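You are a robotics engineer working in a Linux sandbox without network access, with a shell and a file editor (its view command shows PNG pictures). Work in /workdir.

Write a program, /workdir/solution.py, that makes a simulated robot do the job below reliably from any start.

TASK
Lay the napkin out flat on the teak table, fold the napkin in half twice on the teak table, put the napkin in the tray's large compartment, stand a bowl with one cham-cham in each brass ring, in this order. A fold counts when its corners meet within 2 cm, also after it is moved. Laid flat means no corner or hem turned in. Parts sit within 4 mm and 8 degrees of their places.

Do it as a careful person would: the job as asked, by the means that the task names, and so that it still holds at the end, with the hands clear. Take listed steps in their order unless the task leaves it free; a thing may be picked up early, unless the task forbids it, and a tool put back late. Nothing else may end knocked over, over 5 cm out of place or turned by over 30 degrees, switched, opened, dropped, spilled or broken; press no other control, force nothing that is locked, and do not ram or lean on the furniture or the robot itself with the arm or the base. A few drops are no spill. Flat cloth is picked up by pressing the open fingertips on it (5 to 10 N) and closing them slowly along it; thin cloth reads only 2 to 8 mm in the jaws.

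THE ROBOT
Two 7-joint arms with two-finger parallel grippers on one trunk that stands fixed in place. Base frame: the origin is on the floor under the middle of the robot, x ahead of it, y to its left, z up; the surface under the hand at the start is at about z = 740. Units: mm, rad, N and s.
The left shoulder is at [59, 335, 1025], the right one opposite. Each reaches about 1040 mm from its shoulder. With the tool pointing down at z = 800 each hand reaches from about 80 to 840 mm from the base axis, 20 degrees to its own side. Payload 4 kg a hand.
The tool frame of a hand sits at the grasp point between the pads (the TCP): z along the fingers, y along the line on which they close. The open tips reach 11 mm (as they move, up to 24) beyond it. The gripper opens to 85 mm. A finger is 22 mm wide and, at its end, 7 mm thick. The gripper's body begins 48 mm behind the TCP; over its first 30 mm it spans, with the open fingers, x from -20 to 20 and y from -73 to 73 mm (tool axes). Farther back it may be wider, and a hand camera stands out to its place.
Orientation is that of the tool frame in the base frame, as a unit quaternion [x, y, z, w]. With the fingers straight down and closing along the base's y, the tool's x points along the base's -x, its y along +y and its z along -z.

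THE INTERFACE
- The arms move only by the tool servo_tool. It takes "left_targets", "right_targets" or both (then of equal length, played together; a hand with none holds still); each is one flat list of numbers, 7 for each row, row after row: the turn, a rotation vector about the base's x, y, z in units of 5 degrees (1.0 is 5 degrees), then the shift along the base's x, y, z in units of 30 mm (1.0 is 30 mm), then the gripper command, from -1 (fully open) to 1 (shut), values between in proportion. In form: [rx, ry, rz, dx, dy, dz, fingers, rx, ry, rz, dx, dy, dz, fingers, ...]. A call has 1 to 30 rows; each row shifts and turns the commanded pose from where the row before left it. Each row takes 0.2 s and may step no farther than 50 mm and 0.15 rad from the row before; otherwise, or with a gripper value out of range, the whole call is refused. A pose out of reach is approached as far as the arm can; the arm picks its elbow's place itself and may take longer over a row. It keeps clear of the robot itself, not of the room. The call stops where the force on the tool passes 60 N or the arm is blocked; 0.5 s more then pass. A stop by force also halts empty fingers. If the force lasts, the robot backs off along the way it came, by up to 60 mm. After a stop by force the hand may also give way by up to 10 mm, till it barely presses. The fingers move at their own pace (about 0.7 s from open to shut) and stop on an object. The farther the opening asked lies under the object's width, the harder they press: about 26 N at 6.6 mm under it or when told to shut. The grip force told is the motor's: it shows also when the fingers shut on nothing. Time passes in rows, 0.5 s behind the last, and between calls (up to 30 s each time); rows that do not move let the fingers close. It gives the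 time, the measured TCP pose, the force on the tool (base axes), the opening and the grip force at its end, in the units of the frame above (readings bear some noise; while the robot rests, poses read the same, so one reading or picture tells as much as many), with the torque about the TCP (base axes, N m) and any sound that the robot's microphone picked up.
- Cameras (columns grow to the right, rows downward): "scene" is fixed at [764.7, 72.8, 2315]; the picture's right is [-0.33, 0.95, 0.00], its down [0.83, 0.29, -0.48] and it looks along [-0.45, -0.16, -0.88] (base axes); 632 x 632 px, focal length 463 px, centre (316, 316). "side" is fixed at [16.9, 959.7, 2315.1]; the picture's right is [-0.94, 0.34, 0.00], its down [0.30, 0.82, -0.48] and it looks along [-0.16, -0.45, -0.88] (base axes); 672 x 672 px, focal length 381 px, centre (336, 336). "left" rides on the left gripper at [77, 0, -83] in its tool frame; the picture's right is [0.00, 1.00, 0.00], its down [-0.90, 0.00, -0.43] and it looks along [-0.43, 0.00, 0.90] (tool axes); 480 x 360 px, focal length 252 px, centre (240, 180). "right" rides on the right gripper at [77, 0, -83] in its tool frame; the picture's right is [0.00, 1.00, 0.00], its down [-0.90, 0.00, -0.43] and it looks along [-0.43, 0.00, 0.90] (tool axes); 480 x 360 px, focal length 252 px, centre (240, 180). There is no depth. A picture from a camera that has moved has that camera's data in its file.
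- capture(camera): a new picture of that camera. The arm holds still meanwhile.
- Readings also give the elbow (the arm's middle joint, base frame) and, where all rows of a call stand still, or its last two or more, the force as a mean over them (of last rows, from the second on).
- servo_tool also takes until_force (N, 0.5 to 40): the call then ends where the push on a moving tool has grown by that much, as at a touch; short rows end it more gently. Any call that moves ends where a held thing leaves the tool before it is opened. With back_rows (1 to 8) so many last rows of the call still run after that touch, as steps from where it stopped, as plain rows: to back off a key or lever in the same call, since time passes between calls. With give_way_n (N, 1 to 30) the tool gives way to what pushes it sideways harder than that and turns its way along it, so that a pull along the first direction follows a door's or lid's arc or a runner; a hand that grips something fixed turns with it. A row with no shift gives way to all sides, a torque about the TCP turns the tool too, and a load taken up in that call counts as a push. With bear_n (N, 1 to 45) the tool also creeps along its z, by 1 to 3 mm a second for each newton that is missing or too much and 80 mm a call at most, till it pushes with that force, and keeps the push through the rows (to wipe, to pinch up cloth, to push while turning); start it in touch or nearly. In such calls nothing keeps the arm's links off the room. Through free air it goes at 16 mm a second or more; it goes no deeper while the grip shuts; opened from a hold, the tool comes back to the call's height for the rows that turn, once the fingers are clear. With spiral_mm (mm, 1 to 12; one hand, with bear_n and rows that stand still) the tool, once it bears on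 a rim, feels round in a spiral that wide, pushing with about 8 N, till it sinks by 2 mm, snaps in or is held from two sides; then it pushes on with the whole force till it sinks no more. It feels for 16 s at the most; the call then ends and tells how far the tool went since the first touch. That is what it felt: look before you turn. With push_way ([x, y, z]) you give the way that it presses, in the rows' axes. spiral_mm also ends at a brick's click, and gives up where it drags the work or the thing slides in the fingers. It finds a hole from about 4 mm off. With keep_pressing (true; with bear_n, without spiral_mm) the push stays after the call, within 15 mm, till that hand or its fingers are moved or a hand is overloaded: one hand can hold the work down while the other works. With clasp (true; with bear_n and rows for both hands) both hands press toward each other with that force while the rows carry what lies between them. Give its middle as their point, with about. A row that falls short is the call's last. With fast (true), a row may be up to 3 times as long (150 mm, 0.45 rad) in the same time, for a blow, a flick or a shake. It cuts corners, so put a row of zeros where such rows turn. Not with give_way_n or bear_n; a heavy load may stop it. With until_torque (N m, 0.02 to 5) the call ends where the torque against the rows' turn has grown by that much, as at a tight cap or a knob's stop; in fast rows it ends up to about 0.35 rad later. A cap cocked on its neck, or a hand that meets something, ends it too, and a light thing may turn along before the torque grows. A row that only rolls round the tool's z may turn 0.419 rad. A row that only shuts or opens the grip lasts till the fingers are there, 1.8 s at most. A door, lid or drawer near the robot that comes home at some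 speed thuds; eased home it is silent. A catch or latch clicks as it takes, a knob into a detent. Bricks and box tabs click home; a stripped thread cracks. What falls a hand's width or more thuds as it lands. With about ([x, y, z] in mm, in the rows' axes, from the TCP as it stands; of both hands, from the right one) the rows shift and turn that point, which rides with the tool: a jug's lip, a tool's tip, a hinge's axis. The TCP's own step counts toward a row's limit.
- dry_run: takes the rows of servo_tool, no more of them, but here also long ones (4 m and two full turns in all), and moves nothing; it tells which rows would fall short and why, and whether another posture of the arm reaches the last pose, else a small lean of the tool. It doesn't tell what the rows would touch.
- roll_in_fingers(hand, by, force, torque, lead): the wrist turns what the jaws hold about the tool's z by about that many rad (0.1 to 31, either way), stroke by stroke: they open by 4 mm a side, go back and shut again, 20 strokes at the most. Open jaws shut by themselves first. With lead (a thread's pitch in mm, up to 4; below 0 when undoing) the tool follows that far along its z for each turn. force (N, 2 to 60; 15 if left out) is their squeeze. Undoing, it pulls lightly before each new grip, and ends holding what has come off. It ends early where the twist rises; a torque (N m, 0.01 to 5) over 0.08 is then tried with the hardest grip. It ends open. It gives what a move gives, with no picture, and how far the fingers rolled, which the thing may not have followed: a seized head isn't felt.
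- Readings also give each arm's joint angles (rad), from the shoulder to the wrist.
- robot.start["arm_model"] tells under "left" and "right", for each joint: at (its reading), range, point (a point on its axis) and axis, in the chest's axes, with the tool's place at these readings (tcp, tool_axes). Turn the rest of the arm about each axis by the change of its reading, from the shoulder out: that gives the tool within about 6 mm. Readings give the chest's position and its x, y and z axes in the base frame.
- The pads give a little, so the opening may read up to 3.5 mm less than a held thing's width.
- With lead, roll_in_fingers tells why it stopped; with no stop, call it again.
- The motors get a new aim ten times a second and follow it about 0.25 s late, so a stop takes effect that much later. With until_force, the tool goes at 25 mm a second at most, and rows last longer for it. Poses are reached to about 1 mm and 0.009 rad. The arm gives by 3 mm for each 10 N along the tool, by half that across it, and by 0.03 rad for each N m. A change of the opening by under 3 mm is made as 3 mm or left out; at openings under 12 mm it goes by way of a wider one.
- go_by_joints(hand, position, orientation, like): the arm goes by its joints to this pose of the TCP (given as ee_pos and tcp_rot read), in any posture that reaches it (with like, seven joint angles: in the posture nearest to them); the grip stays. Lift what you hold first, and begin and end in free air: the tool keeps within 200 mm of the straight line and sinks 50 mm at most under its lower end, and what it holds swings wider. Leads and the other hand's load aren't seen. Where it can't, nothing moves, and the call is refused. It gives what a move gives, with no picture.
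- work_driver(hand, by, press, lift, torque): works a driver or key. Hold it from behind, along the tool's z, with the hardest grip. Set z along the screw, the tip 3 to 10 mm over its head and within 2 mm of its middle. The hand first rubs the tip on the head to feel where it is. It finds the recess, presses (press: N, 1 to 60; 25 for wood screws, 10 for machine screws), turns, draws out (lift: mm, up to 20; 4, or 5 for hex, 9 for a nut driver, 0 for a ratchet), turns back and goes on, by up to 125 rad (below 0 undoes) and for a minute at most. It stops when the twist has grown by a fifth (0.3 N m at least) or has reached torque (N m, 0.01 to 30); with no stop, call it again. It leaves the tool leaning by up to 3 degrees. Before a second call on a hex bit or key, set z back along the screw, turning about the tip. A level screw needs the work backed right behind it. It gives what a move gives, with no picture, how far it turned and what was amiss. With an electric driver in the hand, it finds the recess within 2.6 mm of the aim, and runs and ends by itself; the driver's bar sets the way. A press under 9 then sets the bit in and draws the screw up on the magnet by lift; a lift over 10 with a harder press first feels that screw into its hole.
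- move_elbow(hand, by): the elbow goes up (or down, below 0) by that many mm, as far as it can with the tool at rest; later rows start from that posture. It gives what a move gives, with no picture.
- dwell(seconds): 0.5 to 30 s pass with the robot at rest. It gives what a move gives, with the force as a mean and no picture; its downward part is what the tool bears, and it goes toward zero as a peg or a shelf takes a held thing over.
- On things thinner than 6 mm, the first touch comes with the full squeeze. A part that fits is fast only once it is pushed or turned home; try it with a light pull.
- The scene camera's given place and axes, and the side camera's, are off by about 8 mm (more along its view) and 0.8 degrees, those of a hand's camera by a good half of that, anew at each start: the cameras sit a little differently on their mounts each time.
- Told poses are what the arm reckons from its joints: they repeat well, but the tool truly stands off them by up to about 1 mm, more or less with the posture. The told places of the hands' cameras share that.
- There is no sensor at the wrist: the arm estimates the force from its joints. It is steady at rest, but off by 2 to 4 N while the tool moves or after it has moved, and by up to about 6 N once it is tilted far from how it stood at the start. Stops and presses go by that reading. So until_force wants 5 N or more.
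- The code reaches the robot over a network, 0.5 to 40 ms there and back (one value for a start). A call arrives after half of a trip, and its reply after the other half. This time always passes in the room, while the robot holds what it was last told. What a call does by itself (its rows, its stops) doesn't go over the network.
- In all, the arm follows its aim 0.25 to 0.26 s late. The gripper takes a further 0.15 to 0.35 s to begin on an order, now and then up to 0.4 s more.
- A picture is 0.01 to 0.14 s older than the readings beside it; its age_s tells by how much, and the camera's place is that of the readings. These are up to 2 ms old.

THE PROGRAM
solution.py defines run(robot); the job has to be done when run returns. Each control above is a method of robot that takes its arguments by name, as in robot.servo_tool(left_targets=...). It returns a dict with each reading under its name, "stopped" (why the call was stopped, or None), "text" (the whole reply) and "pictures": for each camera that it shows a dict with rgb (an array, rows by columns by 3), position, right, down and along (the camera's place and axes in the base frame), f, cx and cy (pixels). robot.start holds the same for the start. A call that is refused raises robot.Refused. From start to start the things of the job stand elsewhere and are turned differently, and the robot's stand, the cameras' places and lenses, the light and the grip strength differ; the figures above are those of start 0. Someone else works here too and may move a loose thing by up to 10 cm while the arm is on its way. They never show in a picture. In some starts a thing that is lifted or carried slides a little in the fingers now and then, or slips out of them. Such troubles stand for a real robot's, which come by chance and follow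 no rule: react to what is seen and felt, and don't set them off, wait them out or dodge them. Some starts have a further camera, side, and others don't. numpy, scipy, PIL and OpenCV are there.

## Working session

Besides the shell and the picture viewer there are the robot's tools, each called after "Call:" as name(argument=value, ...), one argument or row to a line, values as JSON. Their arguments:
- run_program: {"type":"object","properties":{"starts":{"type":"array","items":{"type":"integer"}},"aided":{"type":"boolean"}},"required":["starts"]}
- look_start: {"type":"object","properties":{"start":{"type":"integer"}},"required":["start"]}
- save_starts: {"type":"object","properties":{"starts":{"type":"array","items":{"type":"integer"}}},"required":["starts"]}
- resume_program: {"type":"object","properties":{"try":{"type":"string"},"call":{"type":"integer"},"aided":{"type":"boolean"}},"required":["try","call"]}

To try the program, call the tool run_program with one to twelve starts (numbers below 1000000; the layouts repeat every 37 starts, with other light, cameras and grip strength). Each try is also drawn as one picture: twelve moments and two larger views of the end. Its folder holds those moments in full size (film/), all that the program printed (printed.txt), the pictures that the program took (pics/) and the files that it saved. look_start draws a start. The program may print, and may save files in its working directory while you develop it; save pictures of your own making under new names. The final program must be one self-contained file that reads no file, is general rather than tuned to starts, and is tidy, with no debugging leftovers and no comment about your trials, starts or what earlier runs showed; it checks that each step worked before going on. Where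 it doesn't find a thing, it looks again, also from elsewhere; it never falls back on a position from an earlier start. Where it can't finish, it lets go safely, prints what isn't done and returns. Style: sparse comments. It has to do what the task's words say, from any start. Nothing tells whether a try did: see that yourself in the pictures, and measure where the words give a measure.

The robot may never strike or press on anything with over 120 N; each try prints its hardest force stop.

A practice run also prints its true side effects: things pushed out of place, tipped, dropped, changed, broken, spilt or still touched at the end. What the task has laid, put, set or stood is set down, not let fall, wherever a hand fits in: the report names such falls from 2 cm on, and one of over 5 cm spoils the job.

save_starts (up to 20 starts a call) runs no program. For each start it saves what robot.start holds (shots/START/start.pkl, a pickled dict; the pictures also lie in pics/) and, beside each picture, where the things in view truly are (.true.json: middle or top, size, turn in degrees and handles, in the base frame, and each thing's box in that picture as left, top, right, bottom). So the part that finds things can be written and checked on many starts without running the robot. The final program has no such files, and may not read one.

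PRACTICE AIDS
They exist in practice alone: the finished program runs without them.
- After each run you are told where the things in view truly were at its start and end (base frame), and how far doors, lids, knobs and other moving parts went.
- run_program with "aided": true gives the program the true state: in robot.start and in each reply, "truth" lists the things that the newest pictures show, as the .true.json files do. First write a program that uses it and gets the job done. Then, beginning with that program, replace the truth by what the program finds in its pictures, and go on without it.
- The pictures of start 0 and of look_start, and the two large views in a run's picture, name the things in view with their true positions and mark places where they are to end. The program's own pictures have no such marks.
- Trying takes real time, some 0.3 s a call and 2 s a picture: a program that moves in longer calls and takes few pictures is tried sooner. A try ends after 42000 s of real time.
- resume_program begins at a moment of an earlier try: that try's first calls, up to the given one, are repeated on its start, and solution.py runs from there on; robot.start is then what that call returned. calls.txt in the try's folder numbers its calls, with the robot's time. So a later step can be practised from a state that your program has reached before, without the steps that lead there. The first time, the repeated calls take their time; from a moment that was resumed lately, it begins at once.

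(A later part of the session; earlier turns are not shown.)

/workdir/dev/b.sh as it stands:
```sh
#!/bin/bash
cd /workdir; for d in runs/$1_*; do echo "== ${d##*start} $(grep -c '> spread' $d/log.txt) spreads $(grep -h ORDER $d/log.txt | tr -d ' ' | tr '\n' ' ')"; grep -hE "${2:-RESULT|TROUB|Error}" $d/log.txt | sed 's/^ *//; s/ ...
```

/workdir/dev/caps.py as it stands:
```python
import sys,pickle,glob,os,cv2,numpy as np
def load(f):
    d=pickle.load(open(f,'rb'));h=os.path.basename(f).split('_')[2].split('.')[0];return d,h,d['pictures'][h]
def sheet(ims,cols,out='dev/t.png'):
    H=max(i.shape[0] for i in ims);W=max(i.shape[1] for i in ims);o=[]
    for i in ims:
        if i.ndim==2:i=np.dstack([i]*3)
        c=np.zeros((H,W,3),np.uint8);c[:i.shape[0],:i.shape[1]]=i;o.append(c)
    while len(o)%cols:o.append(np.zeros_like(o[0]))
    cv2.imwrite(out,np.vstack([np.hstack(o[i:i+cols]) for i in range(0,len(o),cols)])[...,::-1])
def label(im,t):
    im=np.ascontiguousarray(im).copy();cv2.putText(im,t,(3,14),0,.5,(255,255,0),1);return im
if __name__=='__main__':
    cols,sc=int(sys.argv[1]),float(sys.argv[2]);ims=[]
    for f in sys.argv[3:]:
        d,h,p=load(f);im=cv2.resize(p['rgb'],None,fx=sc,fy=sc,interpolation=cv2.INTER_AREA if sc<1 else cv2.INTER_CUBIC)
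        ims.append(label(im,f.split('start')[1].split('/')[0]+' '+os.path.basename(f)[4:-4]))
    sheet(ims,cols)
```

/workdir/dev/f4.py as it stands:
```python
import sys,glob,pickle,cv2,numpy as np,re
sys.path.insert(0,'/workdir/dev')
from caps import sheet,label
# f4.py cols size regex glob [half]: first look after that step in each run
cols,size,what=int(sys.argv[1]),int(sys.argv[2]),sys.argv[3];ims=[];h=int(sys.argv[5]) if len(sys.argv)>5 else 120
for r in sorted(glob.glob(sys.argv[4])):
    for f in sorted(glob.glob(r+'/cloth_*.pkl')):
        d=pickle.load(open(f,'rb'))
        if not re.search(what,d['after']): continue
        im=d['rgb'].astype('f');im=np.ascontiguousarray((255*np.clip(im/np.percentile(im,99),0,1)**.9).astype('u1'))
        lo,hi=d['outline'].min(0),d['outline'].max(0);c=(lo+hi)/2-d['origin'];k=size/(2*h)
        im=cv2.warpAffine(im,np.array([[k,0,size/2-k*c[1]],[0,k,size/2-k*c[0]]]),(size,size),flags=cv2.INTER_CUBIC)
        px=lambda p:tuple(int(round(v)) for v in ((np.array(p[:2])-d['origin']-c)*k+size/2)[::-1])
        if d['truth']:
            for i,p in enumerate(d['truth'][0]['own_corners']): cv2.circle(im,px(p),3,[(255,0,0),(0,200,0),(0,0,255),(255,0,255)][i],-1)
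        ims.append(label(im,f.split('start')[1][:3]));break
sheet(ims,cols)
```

View /workdir/dev/t.png

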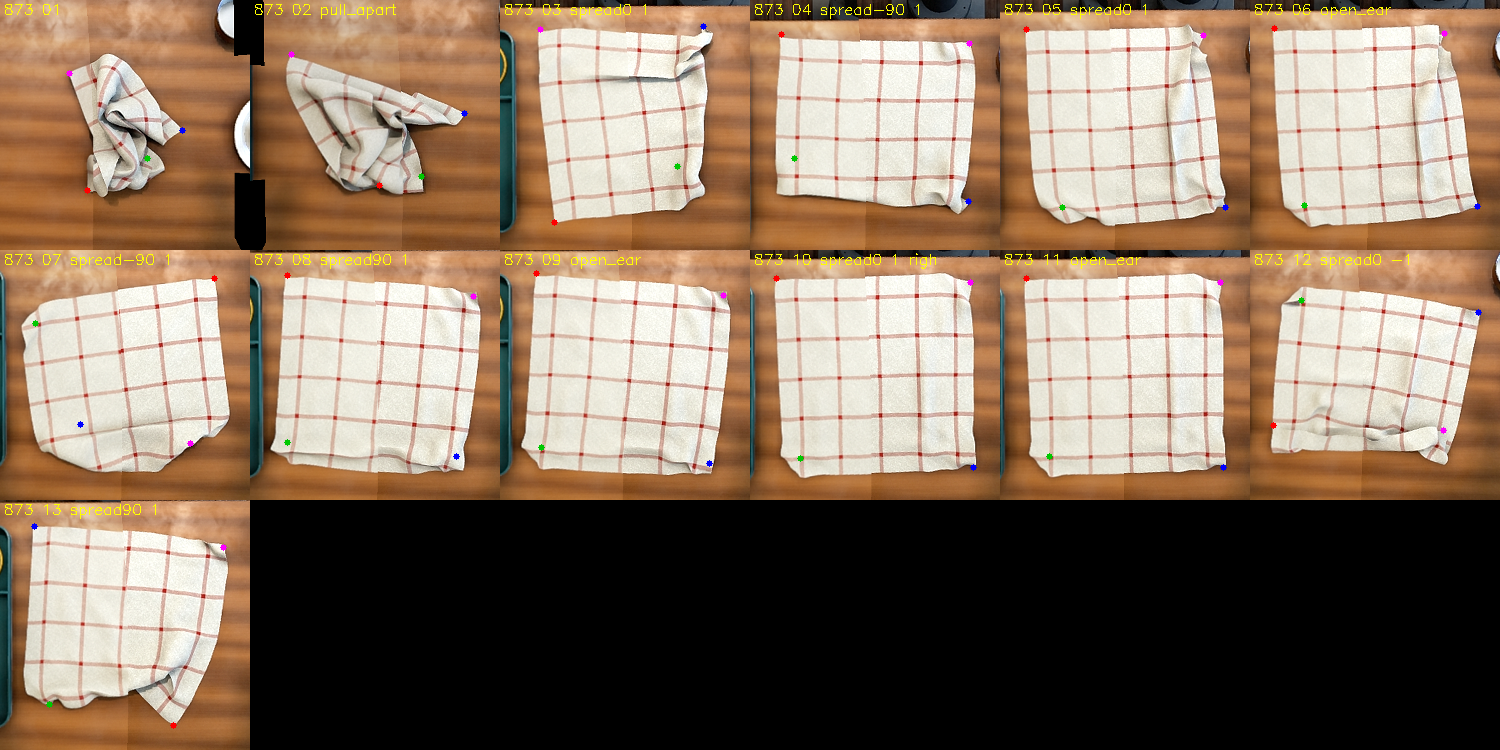

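Call:
run_program(
  starts=[888,889,890,892,894,898,899,901,902,903,909,912],
  aided=true,
)

```text
start 888: the program ran to its end; ended at 272 s after 149 calls; force stops 0; side effects: none; picture: runs/109_start888/film.png
truly, at the start (base frame, mm): napkin middle [503.0, -54.0, 763.0], its own corners [[580.0, -128.0, 741.0], [569.0, -22.0, 741.0], [517.0, 51.0, 741.0], [397.0, -136.0, 741.0]], 28% lying open; teak table top [633.0, -42.0, 740.0], turned 90.0 degrees; tray's large compartment top [584.0, -350.0, 744.0], turned 90.0 degrees; steel katori bowl middle [538.0, 360.0, 754.0], turned -87.0 degrees; coconut cham-cham middle [681.0, 274.0, 755.0], turned 168.0 degrees; steel katori bowl middle [400.0, 163.0, 754.0], turned -167.0 degrees; coconut cham-cham middle [670.0, 220.0, 755.0], turned 168.0 degrees; sweets plate middle [675.0, 247.0, 748.0], turned 78.0 degrees; teal tray middle [533.0, -350.0, 749.0], turned -90.0 degrees; large brass crown middle [555.0, 555.0, 747.0], turned -90.0 degrees; chrome bezel middle [665.0, 522.0, 743.0], turned -90.0 degrees
truly, at the end (base frame, mm): napkin middle [590.0, -356.0, 747.0], its own corners [[646.0, -267.0, 748.0], [640.0, -272.0, 747.0], [662.0, -280.0, 745.0], [669.0, -287.0, 745.0]], 27% lying open; teak table top [633.0, -42.0, 740.0], turned 90.0 degrees; tray's large compartment top [584.0, -350.0, 744.0], turned 90.0 degrees; steel katori bowl middle [538.0, 360.0, 754.0], turned -87.0 degrees; coconut cham-cham middle [681.0, 274.0, 755.0], turned 168.0 degrees; steel katori bowl middle [400.0, 163.0, 754.0], turned -167.0 degrees; coconut cham-cham middle [670.0, 220.0, 755.0], turned 168.0 degrees; burner body middle [555.0, 675.0, 754.0], turned -90.0 degrees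; large brass crown middle [555.0, 555.0, 747.0], turned -90.0 degrees

start 889: the program ran to its end; ended at 360 s after 196 calls; force stops 0; side effects: none; picture: runs/109_start889/film.png
truly, at the start (base frame, mm): napkin middle [558.0, -28.0, 768.0], its own corners [[661.0, -33.0, 741.0], [591.0, 54.0, 741.0], [510.0, 58.0, 741.0], [485.0, -127.0, 741.0]], 23% lying open; teak table top [683.0, 8.0, 740.0], turned 90.0 degrees; tray's large compartment top [634.0, -300.0, 744.0], turned 90.0 degrees; steel katori bowl middle [475.0, 394.0, 754.0], turned 109.0 degrees; coconut cham-cham middle [708.0, 294.0, 755.0], turned -160.0 degrees; steel katori bowl middle [500.0, 271.0, 754.0], turned -52.0 degrees; coconut cham-cham middle [726.0, 243.0, 755.0], turned -160.0 degrees; sweets plate middle [717.0, 268.0, 748.0], turned 110.0 degrees; teal tray middle [583.0, -300.0, 749.0], turned -90.0 degrees
truly, at the end (base frame, mm): napkin middle [620.0, -304.0, 750.0], its own corners [[540.0, -240.0, 756.0], [572.0, -223.0, 745.0], [547.0, -228.0, 746.0], [538.0, -238.0, 750.0]], 25% lying open; teak table top [683.0, 8.0, 740.0], turned 90.0 degrees; tray's large compartment top [634.0, -300.0, 744.0], turned 90.0 degrees; steel katori bowl middle [475.0, 394.0, 754.0], turned 109.0 degrees; coconut cham-cham middle [708.0, 294.0, 755.0], turned -160.0 degrees; steel katori bowl middle [500.0, 271.0, 754.0], turned -52.0 degrees; coconut cham-cham middle [726.0, 243.0, 755.0], turned -160.0 degrees; large brass crown middle [605.0, 605.0, 747.0], turned -90.0 degrees; burner body middle [605.0, 725.0, 754.0], turned -90.0 degrees
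Trying again: a hand fell short
Trying again: the fingers do not hold the cloth
Trying again: the fingers do not hold the cloth

start 890: the program ran to its end; ended at 270 s after 155 calls; force stops 0; side effects: none; picture: runs/109_start890/film.png
truly, at the start (base frame, mm): napkin middle [533.0, -120.0, 766.0], its own corners [[630.0, -144.0, 741.0], [563.0, -73.0, 741.0], [528.0, -30.0, 741.0], [452.0, -220.0, 741.0]], 25% lying open; teak table top [583.0, -142.0, 740.0], turned 90.0 degrees; tray's large compartment top [534.0, -450.0, 744.0], turned 90.0 degrees; steel katori bowl middle [398.0, 240.0, 754.0], turned 144.0 degrees; coconut cham-cham middle [613.0, 137.0, 755.0], turned 157.0 degrees; steel katori bowl middle [408.0, 67.0, 754.0], turned 107.0 degrees; coconut cham-cham middle [592.0, 86.0, 755.0], turned 157.0 degrees; teal tray middle [483.0, -450.0, 749.0], turned -90.0 degrees; sweets plate middle [602.0, 111.0, 748.0], turned 67.0 degrees; chrome bezel middle [615.0, 422.0, 743.0], turned -90.0 degrees; large brass crown middle [505.0, 455.0, 747.0], turned -90.0 degrees; stove knob middle [705.0, 425.0, 751.0], turned -55.0 degrees
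truly, at the end (base frame, mm): napkin middle [534.0, -477.0, 748.0], its own corners [[454.0, -401.0, 747.0], [472.0, -407.0, 745.0], [469.0, -406.0, 745.0], [451.0, -403.0, 745.0]], 26% lying open; teak table top [583.0, -142.0, 740.0], turned 90.0 degrees; tray's large compartment top [534.0, -450.0, 744.0], turned 90.0 degrees; steel katori bowl middle [398.0, 240.0, 754.0], turned 144.0 degrees; coconut cham-cham middle [613.0, 137.0, 755.0], turned 157.0 degrees; steel katori bowl middle [408.0, 67.0, 754.0], turned 107.0 degrees; coconut cham-cham middle [592.0, 86.0, 755.0], turned 157.0 degrees; burner body middle [505.0, 575.0, 754.0], turned -90.0 degrees; teal tray middle [483.0, -450.0, 749.0], turned -90.0 degrees; large brass crown middle [505.0, 455.0, 747.0], turned -90.0 degrees; table stove middle [585.0, 760.0, 775.0], turned -90.0 degrees

start 892: the program ran to its end; ended at 256 s after 143 calls; force stops 0; side effects: none; picture: runs/109_start892/film.png
truly, at the start (base frame, mm): napkin middle [547.0, -13.0, 762.0], its own corners [[648.0, -47.0, 741.0], [593.0, 40.0, 741.0], [534.0, 83.0, 744.0], [469.0, -113.0, 741.0]], 24% lying open; teak table top [583.0, -42.0, 740.0], turned 90.0 degrees; tray's large compartment top [534.0, -350.0, 744.0], turned 90.0 degrees; steel katori bowl middle [406.0, 364.0, 754.0], turned -136.0 degrees; coconut cham-cham middle [624.0, 197.0, 755.0], turned 152.0 degrees; steel katori bowl middle [365.0, 187.0, 754.0], turned -142.0 degrees; coconut cham-cham middle [598.0, 149.0, 755.0], turned 152.0 degrees; teal tray middle [483.0, -350.0, 749.0], turned -90.0 degrees; sweets plate middle [611.0, 173.0, 748.0], turned 62.0 degrees
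truly, at the end (base frame, mm): napkin middle [532.0, -352.0, 747.0], its own corners [[593.0, -258.0, 745.0], [589.0, -262.0, 745.0], [593.0, -279.0, 748.0], [593.0, -275.0, 747.0]], 27% lying open; teak table top [583.0, -42.0, 740.0], turned 90.0 degrees; tray's large compartment top [534.0, -350.0, 744.0], turned 90.0 degrees; steel katori bowl middle [406.0, 364.0, 754.0], turned -136.0 degrees; coconut cham-cham middle [624.0, 197.0, 755.0], turned 152.0 degrees; steel katori bowl middle [365.0, 187.0, 754.0], turned -142.0 degrees; coconut cham-cham middle [598.0, 149.0, 755.0], turned 152.0 degrees; burner body middle [505.0, 675.0, 754.0], turned -90.0 degrees; large brass crown middle [505.0, 555.0, 747.0], turned -90.0 degrees; teal tray middle [483.0, -351.0, 749.0], turned -90.0 degrees; chrome bezel middle [615.0, 522.0, 743.0], turned -90.0 degrees

start 894: the program ran to its end; ended at 268 s after 153 calls; force stops 0; side effects: none; picture: runs/109_start894/film.png
truly, at the start (base frame, mm): napkin middle [579.0, -140.0, 762.0], its own corners [[669.0, -194.0, 741.0], [622.0, -101.0, 741.0], [579.0, -38.0, 741.0], [483.0, -230.0, 741.0]], 28% lying open; teak table top [633.0, -142.0, 740.0], turned 90.0 degrees; tray's large compartment top [584.0, -450.0, 744.0], turned 90.0 degrees; steel katori bowl middle [438.0, 217.0, 754.0], turned 112.0 degrees; coconut cham-cham middle [629.0, 178.0, 755.0], turned 150.0 degrees; steel katori bowl middle [406.0, 80.0, 754.0], turned -24.0 degrees; coconut cham-cham middle [601.0, 130.0, 755.0], turned 150.0 degrees; sweets plate middle [615.0, 154.0, 748.0], turned 60.0 degrees; teal tray middle [533.0, -450.0, 749.0], turned -90.0 degrees
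truly, at the end (base frame, mm): napkin middle [582.0, -453.0, 747.0], its own corners [[647.0, -374.0, 748.0], [642.0, -381.0, 746.0], [656.0, -383.0, 752.0], [655.0, -378.0, 746.0]], 25% lying open; teak table top [633.0, -142.0, 740.0], turned 90.0 degrees; tray's large compartment top [584.0, -450.0, 744.0], turned 90.0 degrees; steel katori bowl middle [438.0, 217.0, 754.0], turned 112.0 degrees; coconut cham-cham middle [629.0, 178.0, 755.0], turned 150.0 degrees; steel katori bowl middle [406.0, 80.0, 754.0], turned -24.0 degrees; coconut cham-cham middle [601.0, 130.0, 755.0], turned 150.0 degrees; burner body middle [555.0, 575.0, 754.0], turned -90.0 degrees; teal tray middle [533.0, -450.0, 749.0], turned -90.0 degrees; large brass crown middle [555.0, 455.0, 747.0], turned -90.0 degrees; table stove middle [635.0, 760.0, 775.0], turned -90.0 degrees

start 898: the program ran to its end; ended at 313 s after 181 calls; force stops 0; side effects: none; picture: runs/109_start898/film.png
truly, at the start (base frame, mm): napkin middle [405.0, -20.0, 762.0], its own corners [[484.0, -97.0, 741.0], [465.0, 8.0, 741.0], [429.0, 71.0, 746.0], [280.0, -63.0, 741.0]], 28% lying open; teak table top [533.0, -42.0, 740.0], turned 90.0 degrees; tray's large compartment top [484.0, -350.0, 744.0], turned 90.0 degrees; steel katori bowl middle [297.0, 329.0, 754.0], turned 173.0 degrees; coconut cham-cham middle [468.0, 271.0, 755.0], turned -164.0 degrees; steel katori bowl middle [323.0, 211.0, 754.0], turned -163.0 degrees; coconut cham-cham middle [484.0, 218.0, 755.0], turned -164.0 degrees; sweets plate middle [476.0, 245.0, 748.0], turned 106.0 degrees; teal tray middle [433.0, -350.0, 749.0], turned -90.0 degrees
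truly, at the end (base frame, mm): napkin middle [481.0, -345.0, 747.0], its own corners [[417.0, -275.0, 752.0], [426.0, -259.0, 745.0], [428.0, -255.0, 745.0], [416.0, -262.0, 758.0]], 27% lying open; teak table top [533.0, -42.0, 740.0], turned 90.0 degrees; tray's large compartment top [484.0, -350.0, 744.0], turned 90.0 degrees; steel katori bowl middle [297.0, 329.0, 754.0], turned 173.0 degrees; coconut cham-cham middle [468.0, 271.0, 755.0], turned -164.0 degrees; steel katori bowl middle [323.0, 211.0, 754.0], turned -163.0 degrees; coconut cham-cham middle [484.0, 218.0, 755.0], turned -164.0 degrees; burner body middle [455.0, 675.0, 754.0], turned -90.0 degrees; large brass crown middle [455.0, 555.0, 747.0], turned -90.0 degrees; chrome bezel middle [565.0, 522.0, 743.0], turned -90.0 degrees; teal tray middle [433.0, -350.0, 749.0], turned -90.0 degrees; blue spill dish middle [602.0, 650.0, 747.0], turned -90.0 degrees; table stove middle [535.0, 860.0, 775.0], turned -90.0 degrees

start 899: the program ran to its end; ended at 273 s after 149 calls; force stops 0; side effects: none; picture: runs/109_start899/film.png
truly, at the start (base frame, mm): napkin middle [628.0, -113.0, 765.0], its own corners [[734.0, -132.0, 741.0], [714.0, -39.0, 741.0], [588.0, -21.0, 742.0], [547.0, -219.0, 741.0]], 29% lying open; teak table top [683.0, -92.0, 740.0], turned 90.0 degrees; tray's large compartment top [634.0, -400.0, 744.0], turned 90.0 degrees; steel katori bowl middle [517.0, 344.0, 754.0], turned -40.0 degrees; coconut cham-cham middle [727.0, 206.0, 755.0], turned -154.0 degrees; steel katori bowl middle [482.0, 144.0, 754.0], turned -150.0 degrees; coconut cham-cham middle [751.0, 156.0, 755.0], turned -154.0 degrees; teal tray middle [583.0,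 -400.0, 749.0], turned -90.0 degrees; sweets plate middle [739.0, 181.0, 748.0], turned 116.0 degrees
truly, at the end (base frame, mm): napkin middle [639.0, -396.0, 747.0], its own corners [[697.0, -309.0, 746.0], [693.0, -314.0, 745.0], [705.0, -317.0, 747.0], [705.0, -310.0, 745.0]], 26% lying open; teak table top [683.0, -92.0, 740.0], turned 90.0 degrees; tray's large compartment top [634.0, -400.0, 744.0], turned 90.0 degrees; steel katori bowl middle [517.0, 344.0, 754.0], turned -40.0 degrees; coconut cham-cham middle [727.0, 206.0, 755.0], turned -154.0 degrees; steel katori bowl middle [482.0, 144.0, 754.0], turned -150.0 degrees; coconut cham-cham middle [751.0, 156.0, 755.0], turned -154.0 degrees; burner body middle [605.0, 625.0, 754.0], turned -90.0 degrees; large brass crown middle [605.0, 505.0, 747.0], turned -90.0 degrees

start 901: the program ran to its end; ended at 116 s after 52 calls; force stops 0; side effects: none; picture: runs/109_start901/film.png
truly, at the start (base frame, mm): napkin middle [624.0, 315.0, 763.0], its own corners [[704.0, 241.0, 741.0], [688.0, 343.0, 740.0], [636.0, 405.0, 741.0], [510.0, 241.0, 741.0]], 30% lying open; teak table top [683.0, 308.0, 740.0], turned 90.0 degrees; tray's large compartment top [634.0, 0.0, 744.0], turned 90.0 degrees; steel katori bowl middle [487.0, 676.0, 754.0], turned 100.0 degrees; coconut cham-cham middle [716.0, 561.0, 755.0], turned -155.0 degrees; steel katori bowl middle [476.0, 558.0, 754.0], turned 179.0 degrees; coconut cham-cham middle [739.0, 511.0, 755.0], turned -155.0 degrees; teal tray middle [583.0, 0.0, 749.0], turned -90.0 degrees; sweets plate middle [727.0, 536.0, 748.0], turned 115.0 degrees; large brass crown middle [605.0, 905.0, 747.0], turned -90.0 degrees
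truly, at the end (base frame, mm): napkin middle [567.0, 293.0, 742.0], its own corners [[727.0, 215.0, 741.0], [714.0, 219.0, 741.0], [400.0, 229.0, 741.0], [411.0, 223.0, 741.0]], 51% lying open; teak table top [683.0, 308.0, 740.0], turned 90.0 degrees; tray's large compartment top [634.0, 0.0, 744.0], turned 90.0 degrees; steel katori bowl middle [487.0, 676.0, 754.0], turned 100.0 degrees; coconut cham-cham middle [716.0, 561.0, 755.0], turned -155.0 degrees; steel katori bowl middle [476.0, 558.0, 754.0], turned 179.0 degrees; coconut cham-cham middle [739.0, 511.0, 755.0], turned -155.0 degrees
Trying again: the napkin does not lie as it should
Trying again: enough
Trying again: enough
Trying again: enough
Not done: the napkin is not folded twice and in the tray

start 902: the program ran to its end; ended at 215 s after 126 calls; force stops 0; side effects: none; picture: runs/109_start902/film.png
truly, at the start (base frame, mm): napkin middle [571.0, -71.0, 767.0], its own corners [[672.0, -90.0, 741.0], [613.0, -1.0, 741.0], [531.0, 29.0, 741.0], [501.0, -179.0, 741.0]], 24% lying open; teak table top [633.0, -42.0, 740.0], turned 90.0 degrees; tray's large compartment top [584.0, -350.0, 744.0], turned 90.0 degrees; steel katori bowl middle [500.0, 355.0, 754.0], turned 147.0 degrees; coconut cham-cham middle [698.0, 214.0, 755.0], turned -176.0 degrees; steel katori bowl middle [408.0, 214.0, 754.0], turned 35.0 degrees; coconut cham-cham middle [702.0, 159.0, 755.0], turned -176.0 degrees; teal tray middle [533.0, -350.0, 749.0], turned -90.0 degrees; sweets plate middle [700.0, 186.0, 748.0], turned 94.0 degrees
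truly, at the end (base frame, mm): napkin middle [589.0, -365.0, 747.0], its own corners [[654.0, -283.0, 747.0], [647.0, -288.0, 745.0], [665.0, -292.0, 753.0], [664.0, -284.0, 746.0]], 27% lying open; teak table top [633.0, -42.0, 740.0], turned 90.0 degrees; tray's large compartment top [584.0, -350.0, 744.0], turned 90.0 degrees; steel katori bowl middle [500.0, 355.0, 754.0], turned 147.0 degrees; coconut cham-cham middle [698.0, 214.0, 755.0], turned -176.0 degrees; steel katori bowl middle [408.0, 214.0, 754.0], turned 35.0 degrees; coconut cham-cham middle [702.0, 159.0, 755.0], turned -176.0 degrees; burner body middle [555.0, 675.0, 754.0], turned -90.0 degrees; large brass crown middle [555.0, 555.0, 747.0], turned -90.0 degrees

start 903: the program ran to its end; ended at 259 s after 148 calls; force stops 0; side effects: none; picture: runs/109_start903/film.png
truly, at the start (base frame, mm): napkin middle [474.0, -76.0, 761.0], its own corners [[569.0, -85.0, 741.0], [531.0, -5.0, 741.0], [454.0, 48.0, 741.0], [374.0, -171.0, 741.0]], 32% lying open; teak table top [583.0, -42.0, 740.0], turned 90.0 degrees; tray's large compartment top [534.0, -350.0, 744.0], turned 90.0 degrees; steel katori bowl middle [443.0, 371.0, 754.0], turned -106.0 degrees; coconut cham-cham middle [600.0, 161.0, 755.0], turned -173.0 degrees; steel katori bowl middle [372.0, 208.0, 754.0], turned -78.0 degrees; coconut cham-cham middle [607.0, 107.0, 755.0], turned -173.0 degrees; teal tray middle [483.0, -350.0, 749.0], turned -90.0 degrees; sweets plate middle [604.0, 134.0, 748.0], turned 97.0 degrees
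truly, at the end (base frame, mm): napkin middle [539.0, -369.0, 747.0], its own corners [[605.0, -287.0, 746.0], [600.0, -292.0, 745.0], [614.0, -293.0, 751.0], [615.0, -303.0, 746.0]], 26% lying open; teak table top [583.0, -42.0, 740.0], turned 90.0 degrees; tray's large compartment top [534.0, -351.0, 744.0], turned 91.0 degrees; steel katori bowl middle [443.0, 371.0, 754.0], turned -106.0 degrees; coconut cham-cham middle [594.0, 200.0, 755.0], turned -169.0 degrees; steel katori bowl middle [372.0, 208.0, 754.0], turned -78.0 degrees; coconut cham-cham middle [605.0, 146.0, 755.0], turned -169.0 degrees; burner body middle [505.0, 675.0, 754.0], turned -90.0 degrees; large brass crown middle [505.0, 555.0, 747.0], turned -90.0 degrees; teal tray middle [483.0, -351.0, 749.0], turned -89.0 degrees; chrome bezel middle [615.0, 522.0, 743.0], turned -90.0 degrees

start 909: the program ran to its end; ended at 269 s after 133 calls; force stops 0; side effects: none; picture: runs/109_start909/film.png
truly, at the start (base frame, mm): napkin middle [410.0, -228.0, 764.0], its own corners [[496.0, -292.0, 741.0], [470.0, -189.0, 741.0], [443.0, -129.0, 741.0], [284.0, -282.0, 741.0]], 26% lying open; teak table top [533.0, -242.0, 740.0], turned 90.0 degrees; tray's large compartment top [484.0, -550.0, 744.0], turned 90.0 degrees; steel katori bowl middle [335.0, 143.0, 754.0], turned 150.0 degrees; coconut cham-cham middle [548.0, 109.0, 755.0], turned 150.0 degrees; steel katori bowl middle [364.0, -7.0, 754.0], turned -150.0 degrees; coconut cham-cham middle [521.0, 61.0, 755.0], turned 150.0 degrees; burner body middle [455.0, 475.0, 754.0], turned -90.0 degrees; table stove middle [535.0, 660.0, 775.0], turned -90.0 degrees; blue spill dish middle [602.0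, 450.0, 747.0], turned -90.0 degrees; teal tray middle [433.0, -550.0, 749.0], turned -90.0 degrees; stove leaflet middle [763.0, 580.0, 887.0], turned -90.0 degrees; large brass crown middle [455.0, 355.0, 747.0], turned -90.0 degrees; chrome bezel middle [565.0, 322.0, 743.0], turned -90.0 degrees; stove knob middle [655.0, 325.0, 751.0], turned -55.0 degrees
truly, at the end (base frame, mm): napkin middle [402.0, -243.0, 745.0], its own corners [[256.0, -162.0, 741.0], [554.0, -237.0, 751.0], [570.0, -225.0, 749.0], [269.0, -152.0, 748.0]], 36% lying open; teak table top [533.0, -242.0, 740.0], turned 90.0 degrees; tray's large compartment top [484.0, -550.0, 744.0], turned 90.0 degrees; steel katori bowl middle [335.0, 143.0, 754.0], turned 150.0 degrees; coconut cham-cham middle [548.0, 109.0, 755.0], turned 150.0 degrees; steel katori bowl middle [364.0, -7.0, 754.0], turned -150.0 degrees; coconut cham-cham middle [521.0, 61.0, 755.0], turned 150.0 degrees; teal tray middle [433.0, -550.0, 749.0], turned -90.0 degrees; table stove middle [535.0, 660.0, 775.0], turned -90.0 degrees; burner body middle [455.0, 475.0, 754.0], turned -90.0 degrees; large brass crown middle [455.0, 355.0, 747.0], turned -90.0 degrees
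Trying again: a hand fell short
Trying again: the napkin does not lie as it should
Trying again: enough
Trying again: enough
Trying again: enough
Not done: the napkin is not folded twice and in the tray

start 912: the program ran to its end; ended at 455 s after 252 calls; force stops 0; side effects: none; picture: runs/109_start912/film.png
truly, at the start (base frame, mm): napkin middle [441.0, 28.0, 766.0], its own corners [[538.0, -2.0, 741.0], [544.0, 89.0, 741.0], [428.0, 117.0, 743.0], [348.0, -55.0, 741.0]], 24% lying open; teak table top [533.0, 58.0, 740.0], turned 90.0 degrees; tray's large compartment top [484.0, -250.0, 744.0], turned 90.0 degrees; steel katori bowl middle [320.0, 456.0, 754.0], turned -166.0 degrees; coconut cham-cham middle [458.0, 383.0, 755.0], turned -169.0 degrees; steel katori bowl middle [306.0, 279.0, 754.0], turned 11.0 degrees; coconut cham-cham middle [468.0, 329.0, 755.0], turned -169.0 degrees; sweets plate middle [463.0, 356.0, 748.0], turned 101.0 degrees; teal tray middle [433.0, -250.0, 749.0], turned -90.0 degrees; chrome bezel middle [565.0, 622.0, 743.0], turned -90.0 degrees; large brass crown middle [455.0, 655.0, 747.0], turned -90.0 degrees; stove knob middle [655.0, 625.0, 751.0], turned -55.0 degrees
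truly, at the end (base frame, mm): napkin middle [478.0, -252.0, 747.0], its own corners [[553.0, -197.0, 753.0], [549.0, -197.0, 750.0], [533.0, -157.0, 745.0], [539.0, -163.0, 745.0]], 27% lying open; teak table top [533.0, 58.0, 740.0], turned 90.0 degrees; tray's large compartment top [484.0, -250.0, 744.0], turned 90.0 degrees; steel katori bowl middle [320.0, 456.0, 754.0], turned -166.0 degrees; coconut cham-cham middle [458.0, 383.0, 755.0], turned -169.0 degrees; steel katori bowl middle [306.0, 279.0, 754.0], turned 11.0 degrees; coconut cham-cham middle [468.0, 329.0, 755.0], turned -169.0 degrees; large brass crown middle [455.0, 655.0, 747.0], turned -90.0 degrees; burner body middle [455.0, 775.0, 754.0], turned -90.0 degrees; chrome bezel middle [565.0, 622.0, 743.0], turned -90.0 degrees; sweets plate middle [463.0, 356.0, 748.0], turned 101.0 degrees; blue spill dish middle [602.0, 750.0, 747.0], turned -90.0 degrees
```

```bash
cd /workdir; dev/b.sh 109 'RESULT|TROUB|Error|STAGE (freed|plough)' 13 | sed 's/ C \[[^]]*\] w.*//; s/ rect.*//'; python3 dev/f4.py 6 250 fold_second 'runs/109_*' 110
```

```text
== 888 1 spreads ORDER[2,3,0,1]shear-12 
strip u -1 B-A [4 9 1] C-D [6 8 2] len 312 313
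 freed max 84 A [-2 -83] B [4 -84] D [-7 -8] z [4 7 3 1]
 ploughed max 19 A [8 -16] B [11 -9] D [-6 -8] z [7 3 2 1]
 ploughed max 18 A [8 -16] B [11 -10] D [-6 -8] z [4 3 2 1]
second max 18 A [9 -15] B [12 -9] D [-5 -9] z [4 3 2 1] short [0 8]
align max 19 A [10 -16] B [12 -9] D [-5 -9] z [4 3 2 1] short [0 11]
smooth max 17 A [7 -6] B [12 -8] D [-5 -9] z [3 1 2 1] short [0 1]
stow max 33 A [18 -26] B [20 -25] D [-6 -4] z [6 5 8 7] short [0 15]
smooth max 32 A [14 -16] B [20 -23] D [-6 -5] z [5 5 8 7] short [0 13]
smooth max 33 A [14 -15] B [20 -23] D [-7 -4] z [5 5 8 7] short [0 12]
== 889 2 spreads ORDER[0,3,2,1]shear11 ORDER[0,3,2,1]shear8 
TROUBLE a hand fell short
TROUBLE a hand fell short
strip u 0 B-A [-4 314 0] C-D [-9 302 -1] len 307 313
strip u 1 B-A [5 9 0] C-D [16 7 0] len 312 315
 freed max 103 A [1 -99] B [4 -103] D [-16 -4] z [5 5 1 1]
 ploughed max 66 A [2 -65] B [6 -57] D [-17 -4] z [10 14 1 1]
 ploughed max 30 A [1 -15] B [5 -1] D [-20 -4] z [18 12 2 0]
second max 30 A [1 -15] B [5 -1] D [-20 -4] z [18 12 2 0] short [7 7]
align max 31 A [1 -16] B [5 -1] D [-21 -4] z [17 11 2 0] short [7 8]
TROUBLE the fingers do not hold the cloth
TROUBLE the fingers do not hold the cloth
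stow max 31 A [6 -8] B [6 0] D [-23 -4] z [10 7 3 1] short [6 8]
TROUBLE the fingers do not hold the cloth
== 890 2 spreads ORDER[0,3,2,1]shear3 
strip u 1 B-A [7 5 1] C-D [2 4 2] len 312 313
 freed max 57 A [-7 -45] B [-15 -14] D [-3 -2] z [36 40 2 1]
 ploughed max 21 A [11 -7] B [16 5] D [-3 -3] z [9 5 1 1]
 ploughed max 21 A [12 -7] B [17 4] D [-2 -4] z [8 3 1 1]
second max 21 A [13 -5] B [16 6] D [-1 -4] z [8 3 1 1] short [8 15]
align max 20 A [15 -6] B [16 6] D [-1 -5] z [6 1 1 1] short [5 14]
smooth max 22 A [12 10] B [18 4] D [-2 -5] z [2 1 1 1] short [9 4]
stow max 21 A [15 5] B [18 4] D [-3 -1] z [7 5 5 5] short [7 0]
== 892 1 spreads ORDER[2,3,0,1]shear-11 
strip u -1 B-A [3 7 1] C-D [4 10 1] len 315 312
 freed max 98 A [-1 -94] B [0 -97] D [-4 -9] z [12 13 2 1]
 ploughed max 75 A [-1 -72] B [7 -12] D [-4 -9] z [22 8 2 1]
 ploughed max 27 A [8 -26] B [5 -12] D [-4 -10] z [2 4 1 1]
second max 27 A [10 -25] B [6 -12] D [-3 -10] z [2 4 1 1] short [0 16]
align max 26 A [8 -25] B [6 -11] D [-4 -9] z [2 3 1 1] short [0 16]
smooth max 14 A [6 -13] B [6 -10] D [-4 -9] z [3 2 1 1] short [0 6]
stow max 25 A [-1 -25] B [-2 -17] D [-5 -4] z [8 7 5 5] short [0 20]
smooth max 21 A [-2 -21] B [-1 -16] D [-5 -4] z [8 7 5 5] short [1 16]
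smooth max 21 A [-3 -21] B [-2 -17] D [-4 -3] z [8 7 5 5] short [1 16]
== 894 2 spreads ORDER[2,3,0,1]shear-8 
strip u -1 B-A [3 4 0] C-D [6 6 2] len 315 313
 freed max 87 A [-5 -86] B [-1 -83] D [-8 -6] z [21 23 6 3]
 ploughed max 17 A [8 -12] B [9 -6] D [-7 -8] z [9 1 3 1]
 ploughed max 20 A [11 -12] B [12 -7] D [-7 -8] z [9 1 2 1]
second max 20 A [13 -10] B [13 -5] D [-6 -9] z [9 1 2 1] short [0 4]
align max 19 A [12 -9] B [12 -5] D [-5 -8] z [9 1 3 1] short [0 6]
stow max 15 A [9 -9] B [8 -4] D [-5 -7] z [12 6 8 6] short [0 7]
== 898 2 spreads ORDER[0,3,2,1]shear8 
strip u 1 B-A [5 10 1] C-D [0 8 0] len 310 312
 freed max 98 A [2 -95] B [8 -98] D [0 -6] z [5 6 1 1]
 ploughed max 34 A [5 -32] B [5 -25] D [2 -7] z [12 23 1 1]
 ploughed max 34 A [8 -32] B [8 -10] D [2 -7] z [7 19 1 1]
second max 34 A [6 -32] B [7 -11] D [2 -7] z [7 19 1 1] short [5 21]
align max 35 A [7 -34] B [8 -12] D [1 -7] z [7 18 1 1] short [7 24]
smooth max 26 A [6 -25] B [8 -11] D [2 -7] z [7 18 1 1] short [7 20]
smooth max 22 A [4 -20] B [7 -11] D [1 -7] z [8 18 1 1] short [7 16]
stow max 34 A [11 -30] B [10 -11] D [1 -4] z [18 19 5 5] short [4 33]
smooth max 26 A [9 -23] B [11 -11] D [1 -4] z [13 19 5 5] short [7 24]
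smooth max 24 A [7 -22] B [10 -9] D [1 -4] z [12 18 5 5] short [8 22]
== 899 1 spreads ORDER[2,3,0,1]shear-16 
strip u -1 B-A [1 7 1] C-D [4 9 1] len 315 313
 freed max 106 A [5 -99] B [5 -104] D [-4 -10] z [15 21 2 1]
 ploughed max 30 A [13 -27] B [10 -3] D [-4 -10] z [4 5 2 1]
 ploughed max 20 A [12 -16] B [11 -3] D [-4 -11] z [4 4 2 1]
second max 20 A [12 -16] B [11 -3] D [-4 -11] z [4 4 2 1] short [0 6]
align max 19 A [13 -14] B [11 -1] D [-2 -10] z [4 4 2 1] short [0 11]
smooth max 17 A [7 -2] B [11 -2] D [-4 -11] z [4 1 2 1] short [0 0]
stow max 30 A [13 -26] B [8 -2] D [-5 -4] z [7 5 6 5] short [0 19]
smooth max 18 A [10 -14] B [8 -3] D [-5 -4] z [6 5 6 5] short [0 13]
smooth max 13 A [7 -9] B [8 -2] D [-5 -4] z [7 5 6 5] short [0 9]
== 901 1 spreads ORDER[2,3,0,1]shear-19 
strip u -1 B-A [6 11 0] C-D [4 13 0] len 316 314
== 902 1 spreads ORDER[2,3,0,1]shear-17 
strip u -1 B-A [0 6 1] C-D [8 7 2] len 315 314
 freed max 73 A [6 -73] B [6 -65] D [-8 -6] z [9 12 3 1]
 ploughed max 23 A [9 -13] B [12 -2] D [-8 -7] z [16 2 3 1]
 ploughed max 23 A [10 -12] B [12 -3] D [-8 -7] z [14 2 2 1]
second max 23 A [11 -11] B [12 -2] D [-7 -8] z [14 2 2 1] short [0 5]
align max 23 A [9 -12] B [11 -2] D [-8 -7] z [15 2 3 1] short [0 5]
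stow max 29 A [15 -22] B [10 -2] D [-7 -5] z [12 6 7 5] short [0 18]
smooth max 20 A [11 -10] B [10 -1] D [-7 -5] z [13 6 7 5] short [1 6]
== 903 1 spreads ORDER[2,3,0,1]shear-10 
strip u -1 B-A [7 6 0] C-D [5 8 0] len 314 312
 freed max 96 A [0 -96] B [-1 -95] D [-4 -8] z [7 10 1 1]
 ploughed max 31 A [2 -24] B [5 -13] D [-5 -9] z [21 9 1 1]
 ploughed max 19 A [5 -15] B [6 -13] D [-5 -9] z [11 9 1 1]
second max 19 A [6 -14] B [7 -12] D [-4 -9] z [11 9 1 1] short [0 8]
align max 18 A [6 -14] B [7 -12] D [-4 -8] z [11 9 1 1] short [0 11]
smooth max 23 A [-2 7] B [7 -10] D [-4 -8] z [16 4 1 1] short [7 0]
stow max 19 A [8 -9] B [9 -17] D [-5 -5] z [11 7 6 5] short [0 9]
smooth max 19 A [9 -6] B [9 -17] D [-5 -5] z [11 6 6 5] short [0 5]
== 909 4 spreads ORDER[0,3,2,1]shear5 
TROUBLE a hand fell short
strip u 1 B-A [10 13 7] C-D [12 16 -2] len 310 307
== 912 5 spreads ORDER[0,1,2,3]shear-2 
strip u -1 B-A [3 6 3] C-D [0 4 0] len 312 314
 freed max 117 A [8 -116] B [7 -99] D [1 -7] z [10 16 1 1]
 ploughed max 80 A [11 -78] B [16 -38] D [3 -7] z [16 20 1 1]
 ploughed max 41 A [15 -34] B [19 -36] D [3 -10] z [18 6 1 1]
second max 41 A [11 -35] B [15 -38] D [2 -10] z [18 6 1 1] short [6 31]
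align max 41 A [11 -35] B [13 -38] D [2 -10] z [19 7 1 1] short [4 30]
smooth max 40 A [10 -24] B [14 -37] D [2 -10] z [19 4 1 1] short [6 22]
smooth max 39 A [8 -20] B [14 -36] D [2 -10] z [22 6 1 1] short [10 17]
stow max 45 A [19 -40] B [15 -40] D [6 -6] z [13 10 5 5] short [0 0]
```

View /workdir/dev/t.png

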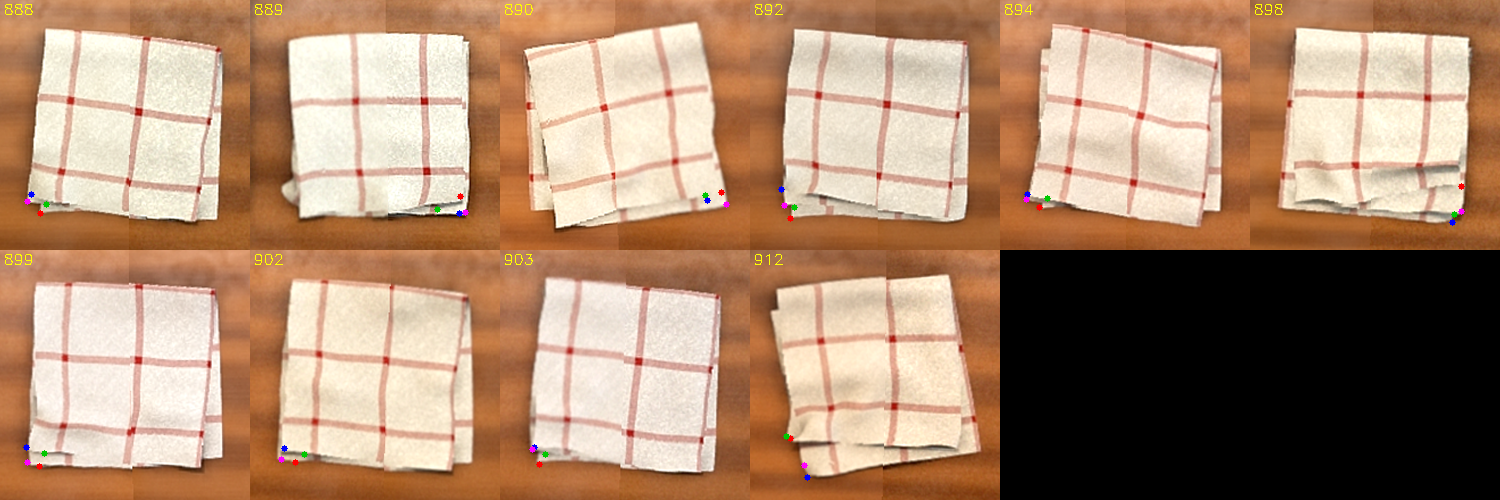

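```bash
cd /workdir; grep -h 'RESULT strip' runs/109_*/log.txt | sed 's/.*len/len/' | tr '\n' ';'; echo; grep -h '= cloth' runs/109_start901/log.txt | tail -1 | cut -c1-200; for s in 889 909; do echo == $s; grep -B3 'TROUBLE a hand' runs/109_start$s/log.txt | cut -c1-330 | head -4; done; grep -A22 '> stow' runs/109_start889/log.txt | grep -v cap_ | cut -c1-170 | head -20; python3 dev/f4.py 4 370 fold_first 'runs/109_start[89][80][19]' 190
```

```text
len 312 313 rect [157 325] skew 0 C [ 690. -132.  743.];len 307 313 rect [315 322] skew 3 C [725. 154. 741.];len 312 315 rect [157 322] skew -1 C [737.  -9. 741.];len 312 313 rect [157 323] skew 1 C [ 636. -132.  743.];len 315 312 rect [156 326] skew 1 C [ 641. -127.  742.];len 315 313 rect [158 325] skew 0 C [ 684. -230.  746.];len 310 312 rect [157 325] skew 0 C [633. -33. 741.];len 315 313 rect [160 321] skew 1 C [ 736. -180.  742.];len 316 314 rect [172 353] skew -1 C [727. 215. 741.];len 315 314 rect [161 323] skew -1 C [ 690. -142.  743.];len 314 312 rect [158 327] skew -1 C [ 633. -137.  741.];len 310 307 rect [124 342] skew -11 C [ 570. -225.  749.];len 312 314 rect [162 326] skew 0 C [629. -28. 741.];
= cloth [566.4 296. ] area 0.533 True flat False rect [171.6 352.8] quad [[409, 221], [728, 213], [729, 371], [406, 374]] [([383, 369], 0.81, 0.17), ([404, 227], 0.85, 0.77), ([729, 214], 0.98, 0.73),
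== 889
 = [ 719.6    8.2  742.5 -177.4    6.     0.3   46. ]
 > pinch {'left': array([433.8,  -5.9, 741.4, 182.6,   0. ,   0. ,  46. ]), 'right': array([ 719.6,    8.2,  742.5, -177.4,    6. ,    0.3,   46. ])}
  #60 servo 108.8 l [433.2  -6.4 813.8] F[-1.  -2.5  1.1] w46.0/0.0 r [717.6   7.5 790.5] F[0.9 1.6 0.4] w45.5/0.0  ['left hand out of reach, approached as far as the arm can: row 2 (row 2: the arm would meet the other arm; short by 26.0 mm and 0.07 rad)']
  TROUBLE a hand fell short
== 909
  #123 servo 246.1 l [ 316.4 -256.9  774. ] F[ 0.2 -0.5  1.5] w2.0/35.8 r [ 604.3 -255.3  775.5] F[ 1.2  0.3 -0.6] w2.0/35.9  
 #124 servo 252.7 l [ 330.7 -274.6  851.9] F[0.9 0.2 1.4] w2.0/35.9 r [ 619.  -291.5  850.9] F[2.7 0.3 0.8] w2.0/35.5  
 #125 servo 254.2 l [ 330.  -306.4  818.5] F[ 0.8 -1.4  0.4] w2.0/35.9 r [ 619.3 -327.2  811.2] F[0.6 0.6 0.7] w2.0/35.9  ['left hand out of reach, approached as far as the arm can: row 3 (row 3: the arm would meet the other arm; short by 11.0 mm and 0.017 rad)']
 TROUBLE a hand fell short
> stow
 #135 servo 241.0 l [616.  -11.3 856. ] F[-1.4  2.1  0.7] w69.2/0.1 r [ 642.1 -139.2  861.9] F[-0.4 -1.2 -0.3] w41.2/0.1  
 > inset right [ 642.4 -139.9  741.4 -182.3    0.     0.    42. ] [ 0.4 10. ]
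 = [ 642.4 -139.7  741.4 -182.3    0.     0.    42. ]
 #137 servo 242.4 l [615.  -12.  785.4] F[-0.9 -1.4  0.3] w69.2/0.1  
 #138 servo 243.9 l [616.1 -12.2 760.6] F[-0.5  0.7  5.8] w69.5/1.5  
 > pinch {'right': array([ 642.4, -139.7,  741.4, -182.3,    0. ,    0. ,   42. ])} {'right': array([0., 1.])}
  #139 servo 245.2 r [ 642.1 -139.5  789.6] F[-0.1  0.6  0.2] w41.2/0.1  
  #140 servo 246.8 r [ 643.4 -139.2  764.7] F[-1.5 -1.4  5.6] w41.5/1.0  
  #141 servo 249.1 r [ 645.5 -120.   767.4] F[-0.8 -4.2  7.6] w0.5/37.7  
  #142 servo 250.0 r [ 643.  -118.8  769.5] F[ 0.2 -2.3 -0.4] w0.5/37.5  
  TROUBLE the fingers do not hold the cloth
 TROUBLE the fingers do not hold the cloth
> put_back
> let_go
#143 servo 252.5 l [615.7 -11.5 757. ] F[-0.1  1.   1.8] w81.5/0.4  
#144 servo 254.1 r [ 643.1 -118.8  772.3] F[-0.3 -2.4 -0.7] w33.5/0.1  
> look_at_napkin
 #145 servo 255.2 l [614.8 -12.4 852.6] F[ 0.3  0.6 -0.8] w81.5/0.0 r [ 643.3 -118.2  863.3] F[-0.6 -0.2 -1.4] w33.5/0.1  
 #146 servo 260.3 l [635.1  86.3 984.5] F[-1.2 -0.8 -0.8] w84.8/0.0 r [ 637.  -227.1  984.6] F[ 0.6 -0.5  0.8] w82.8/0.0  
```

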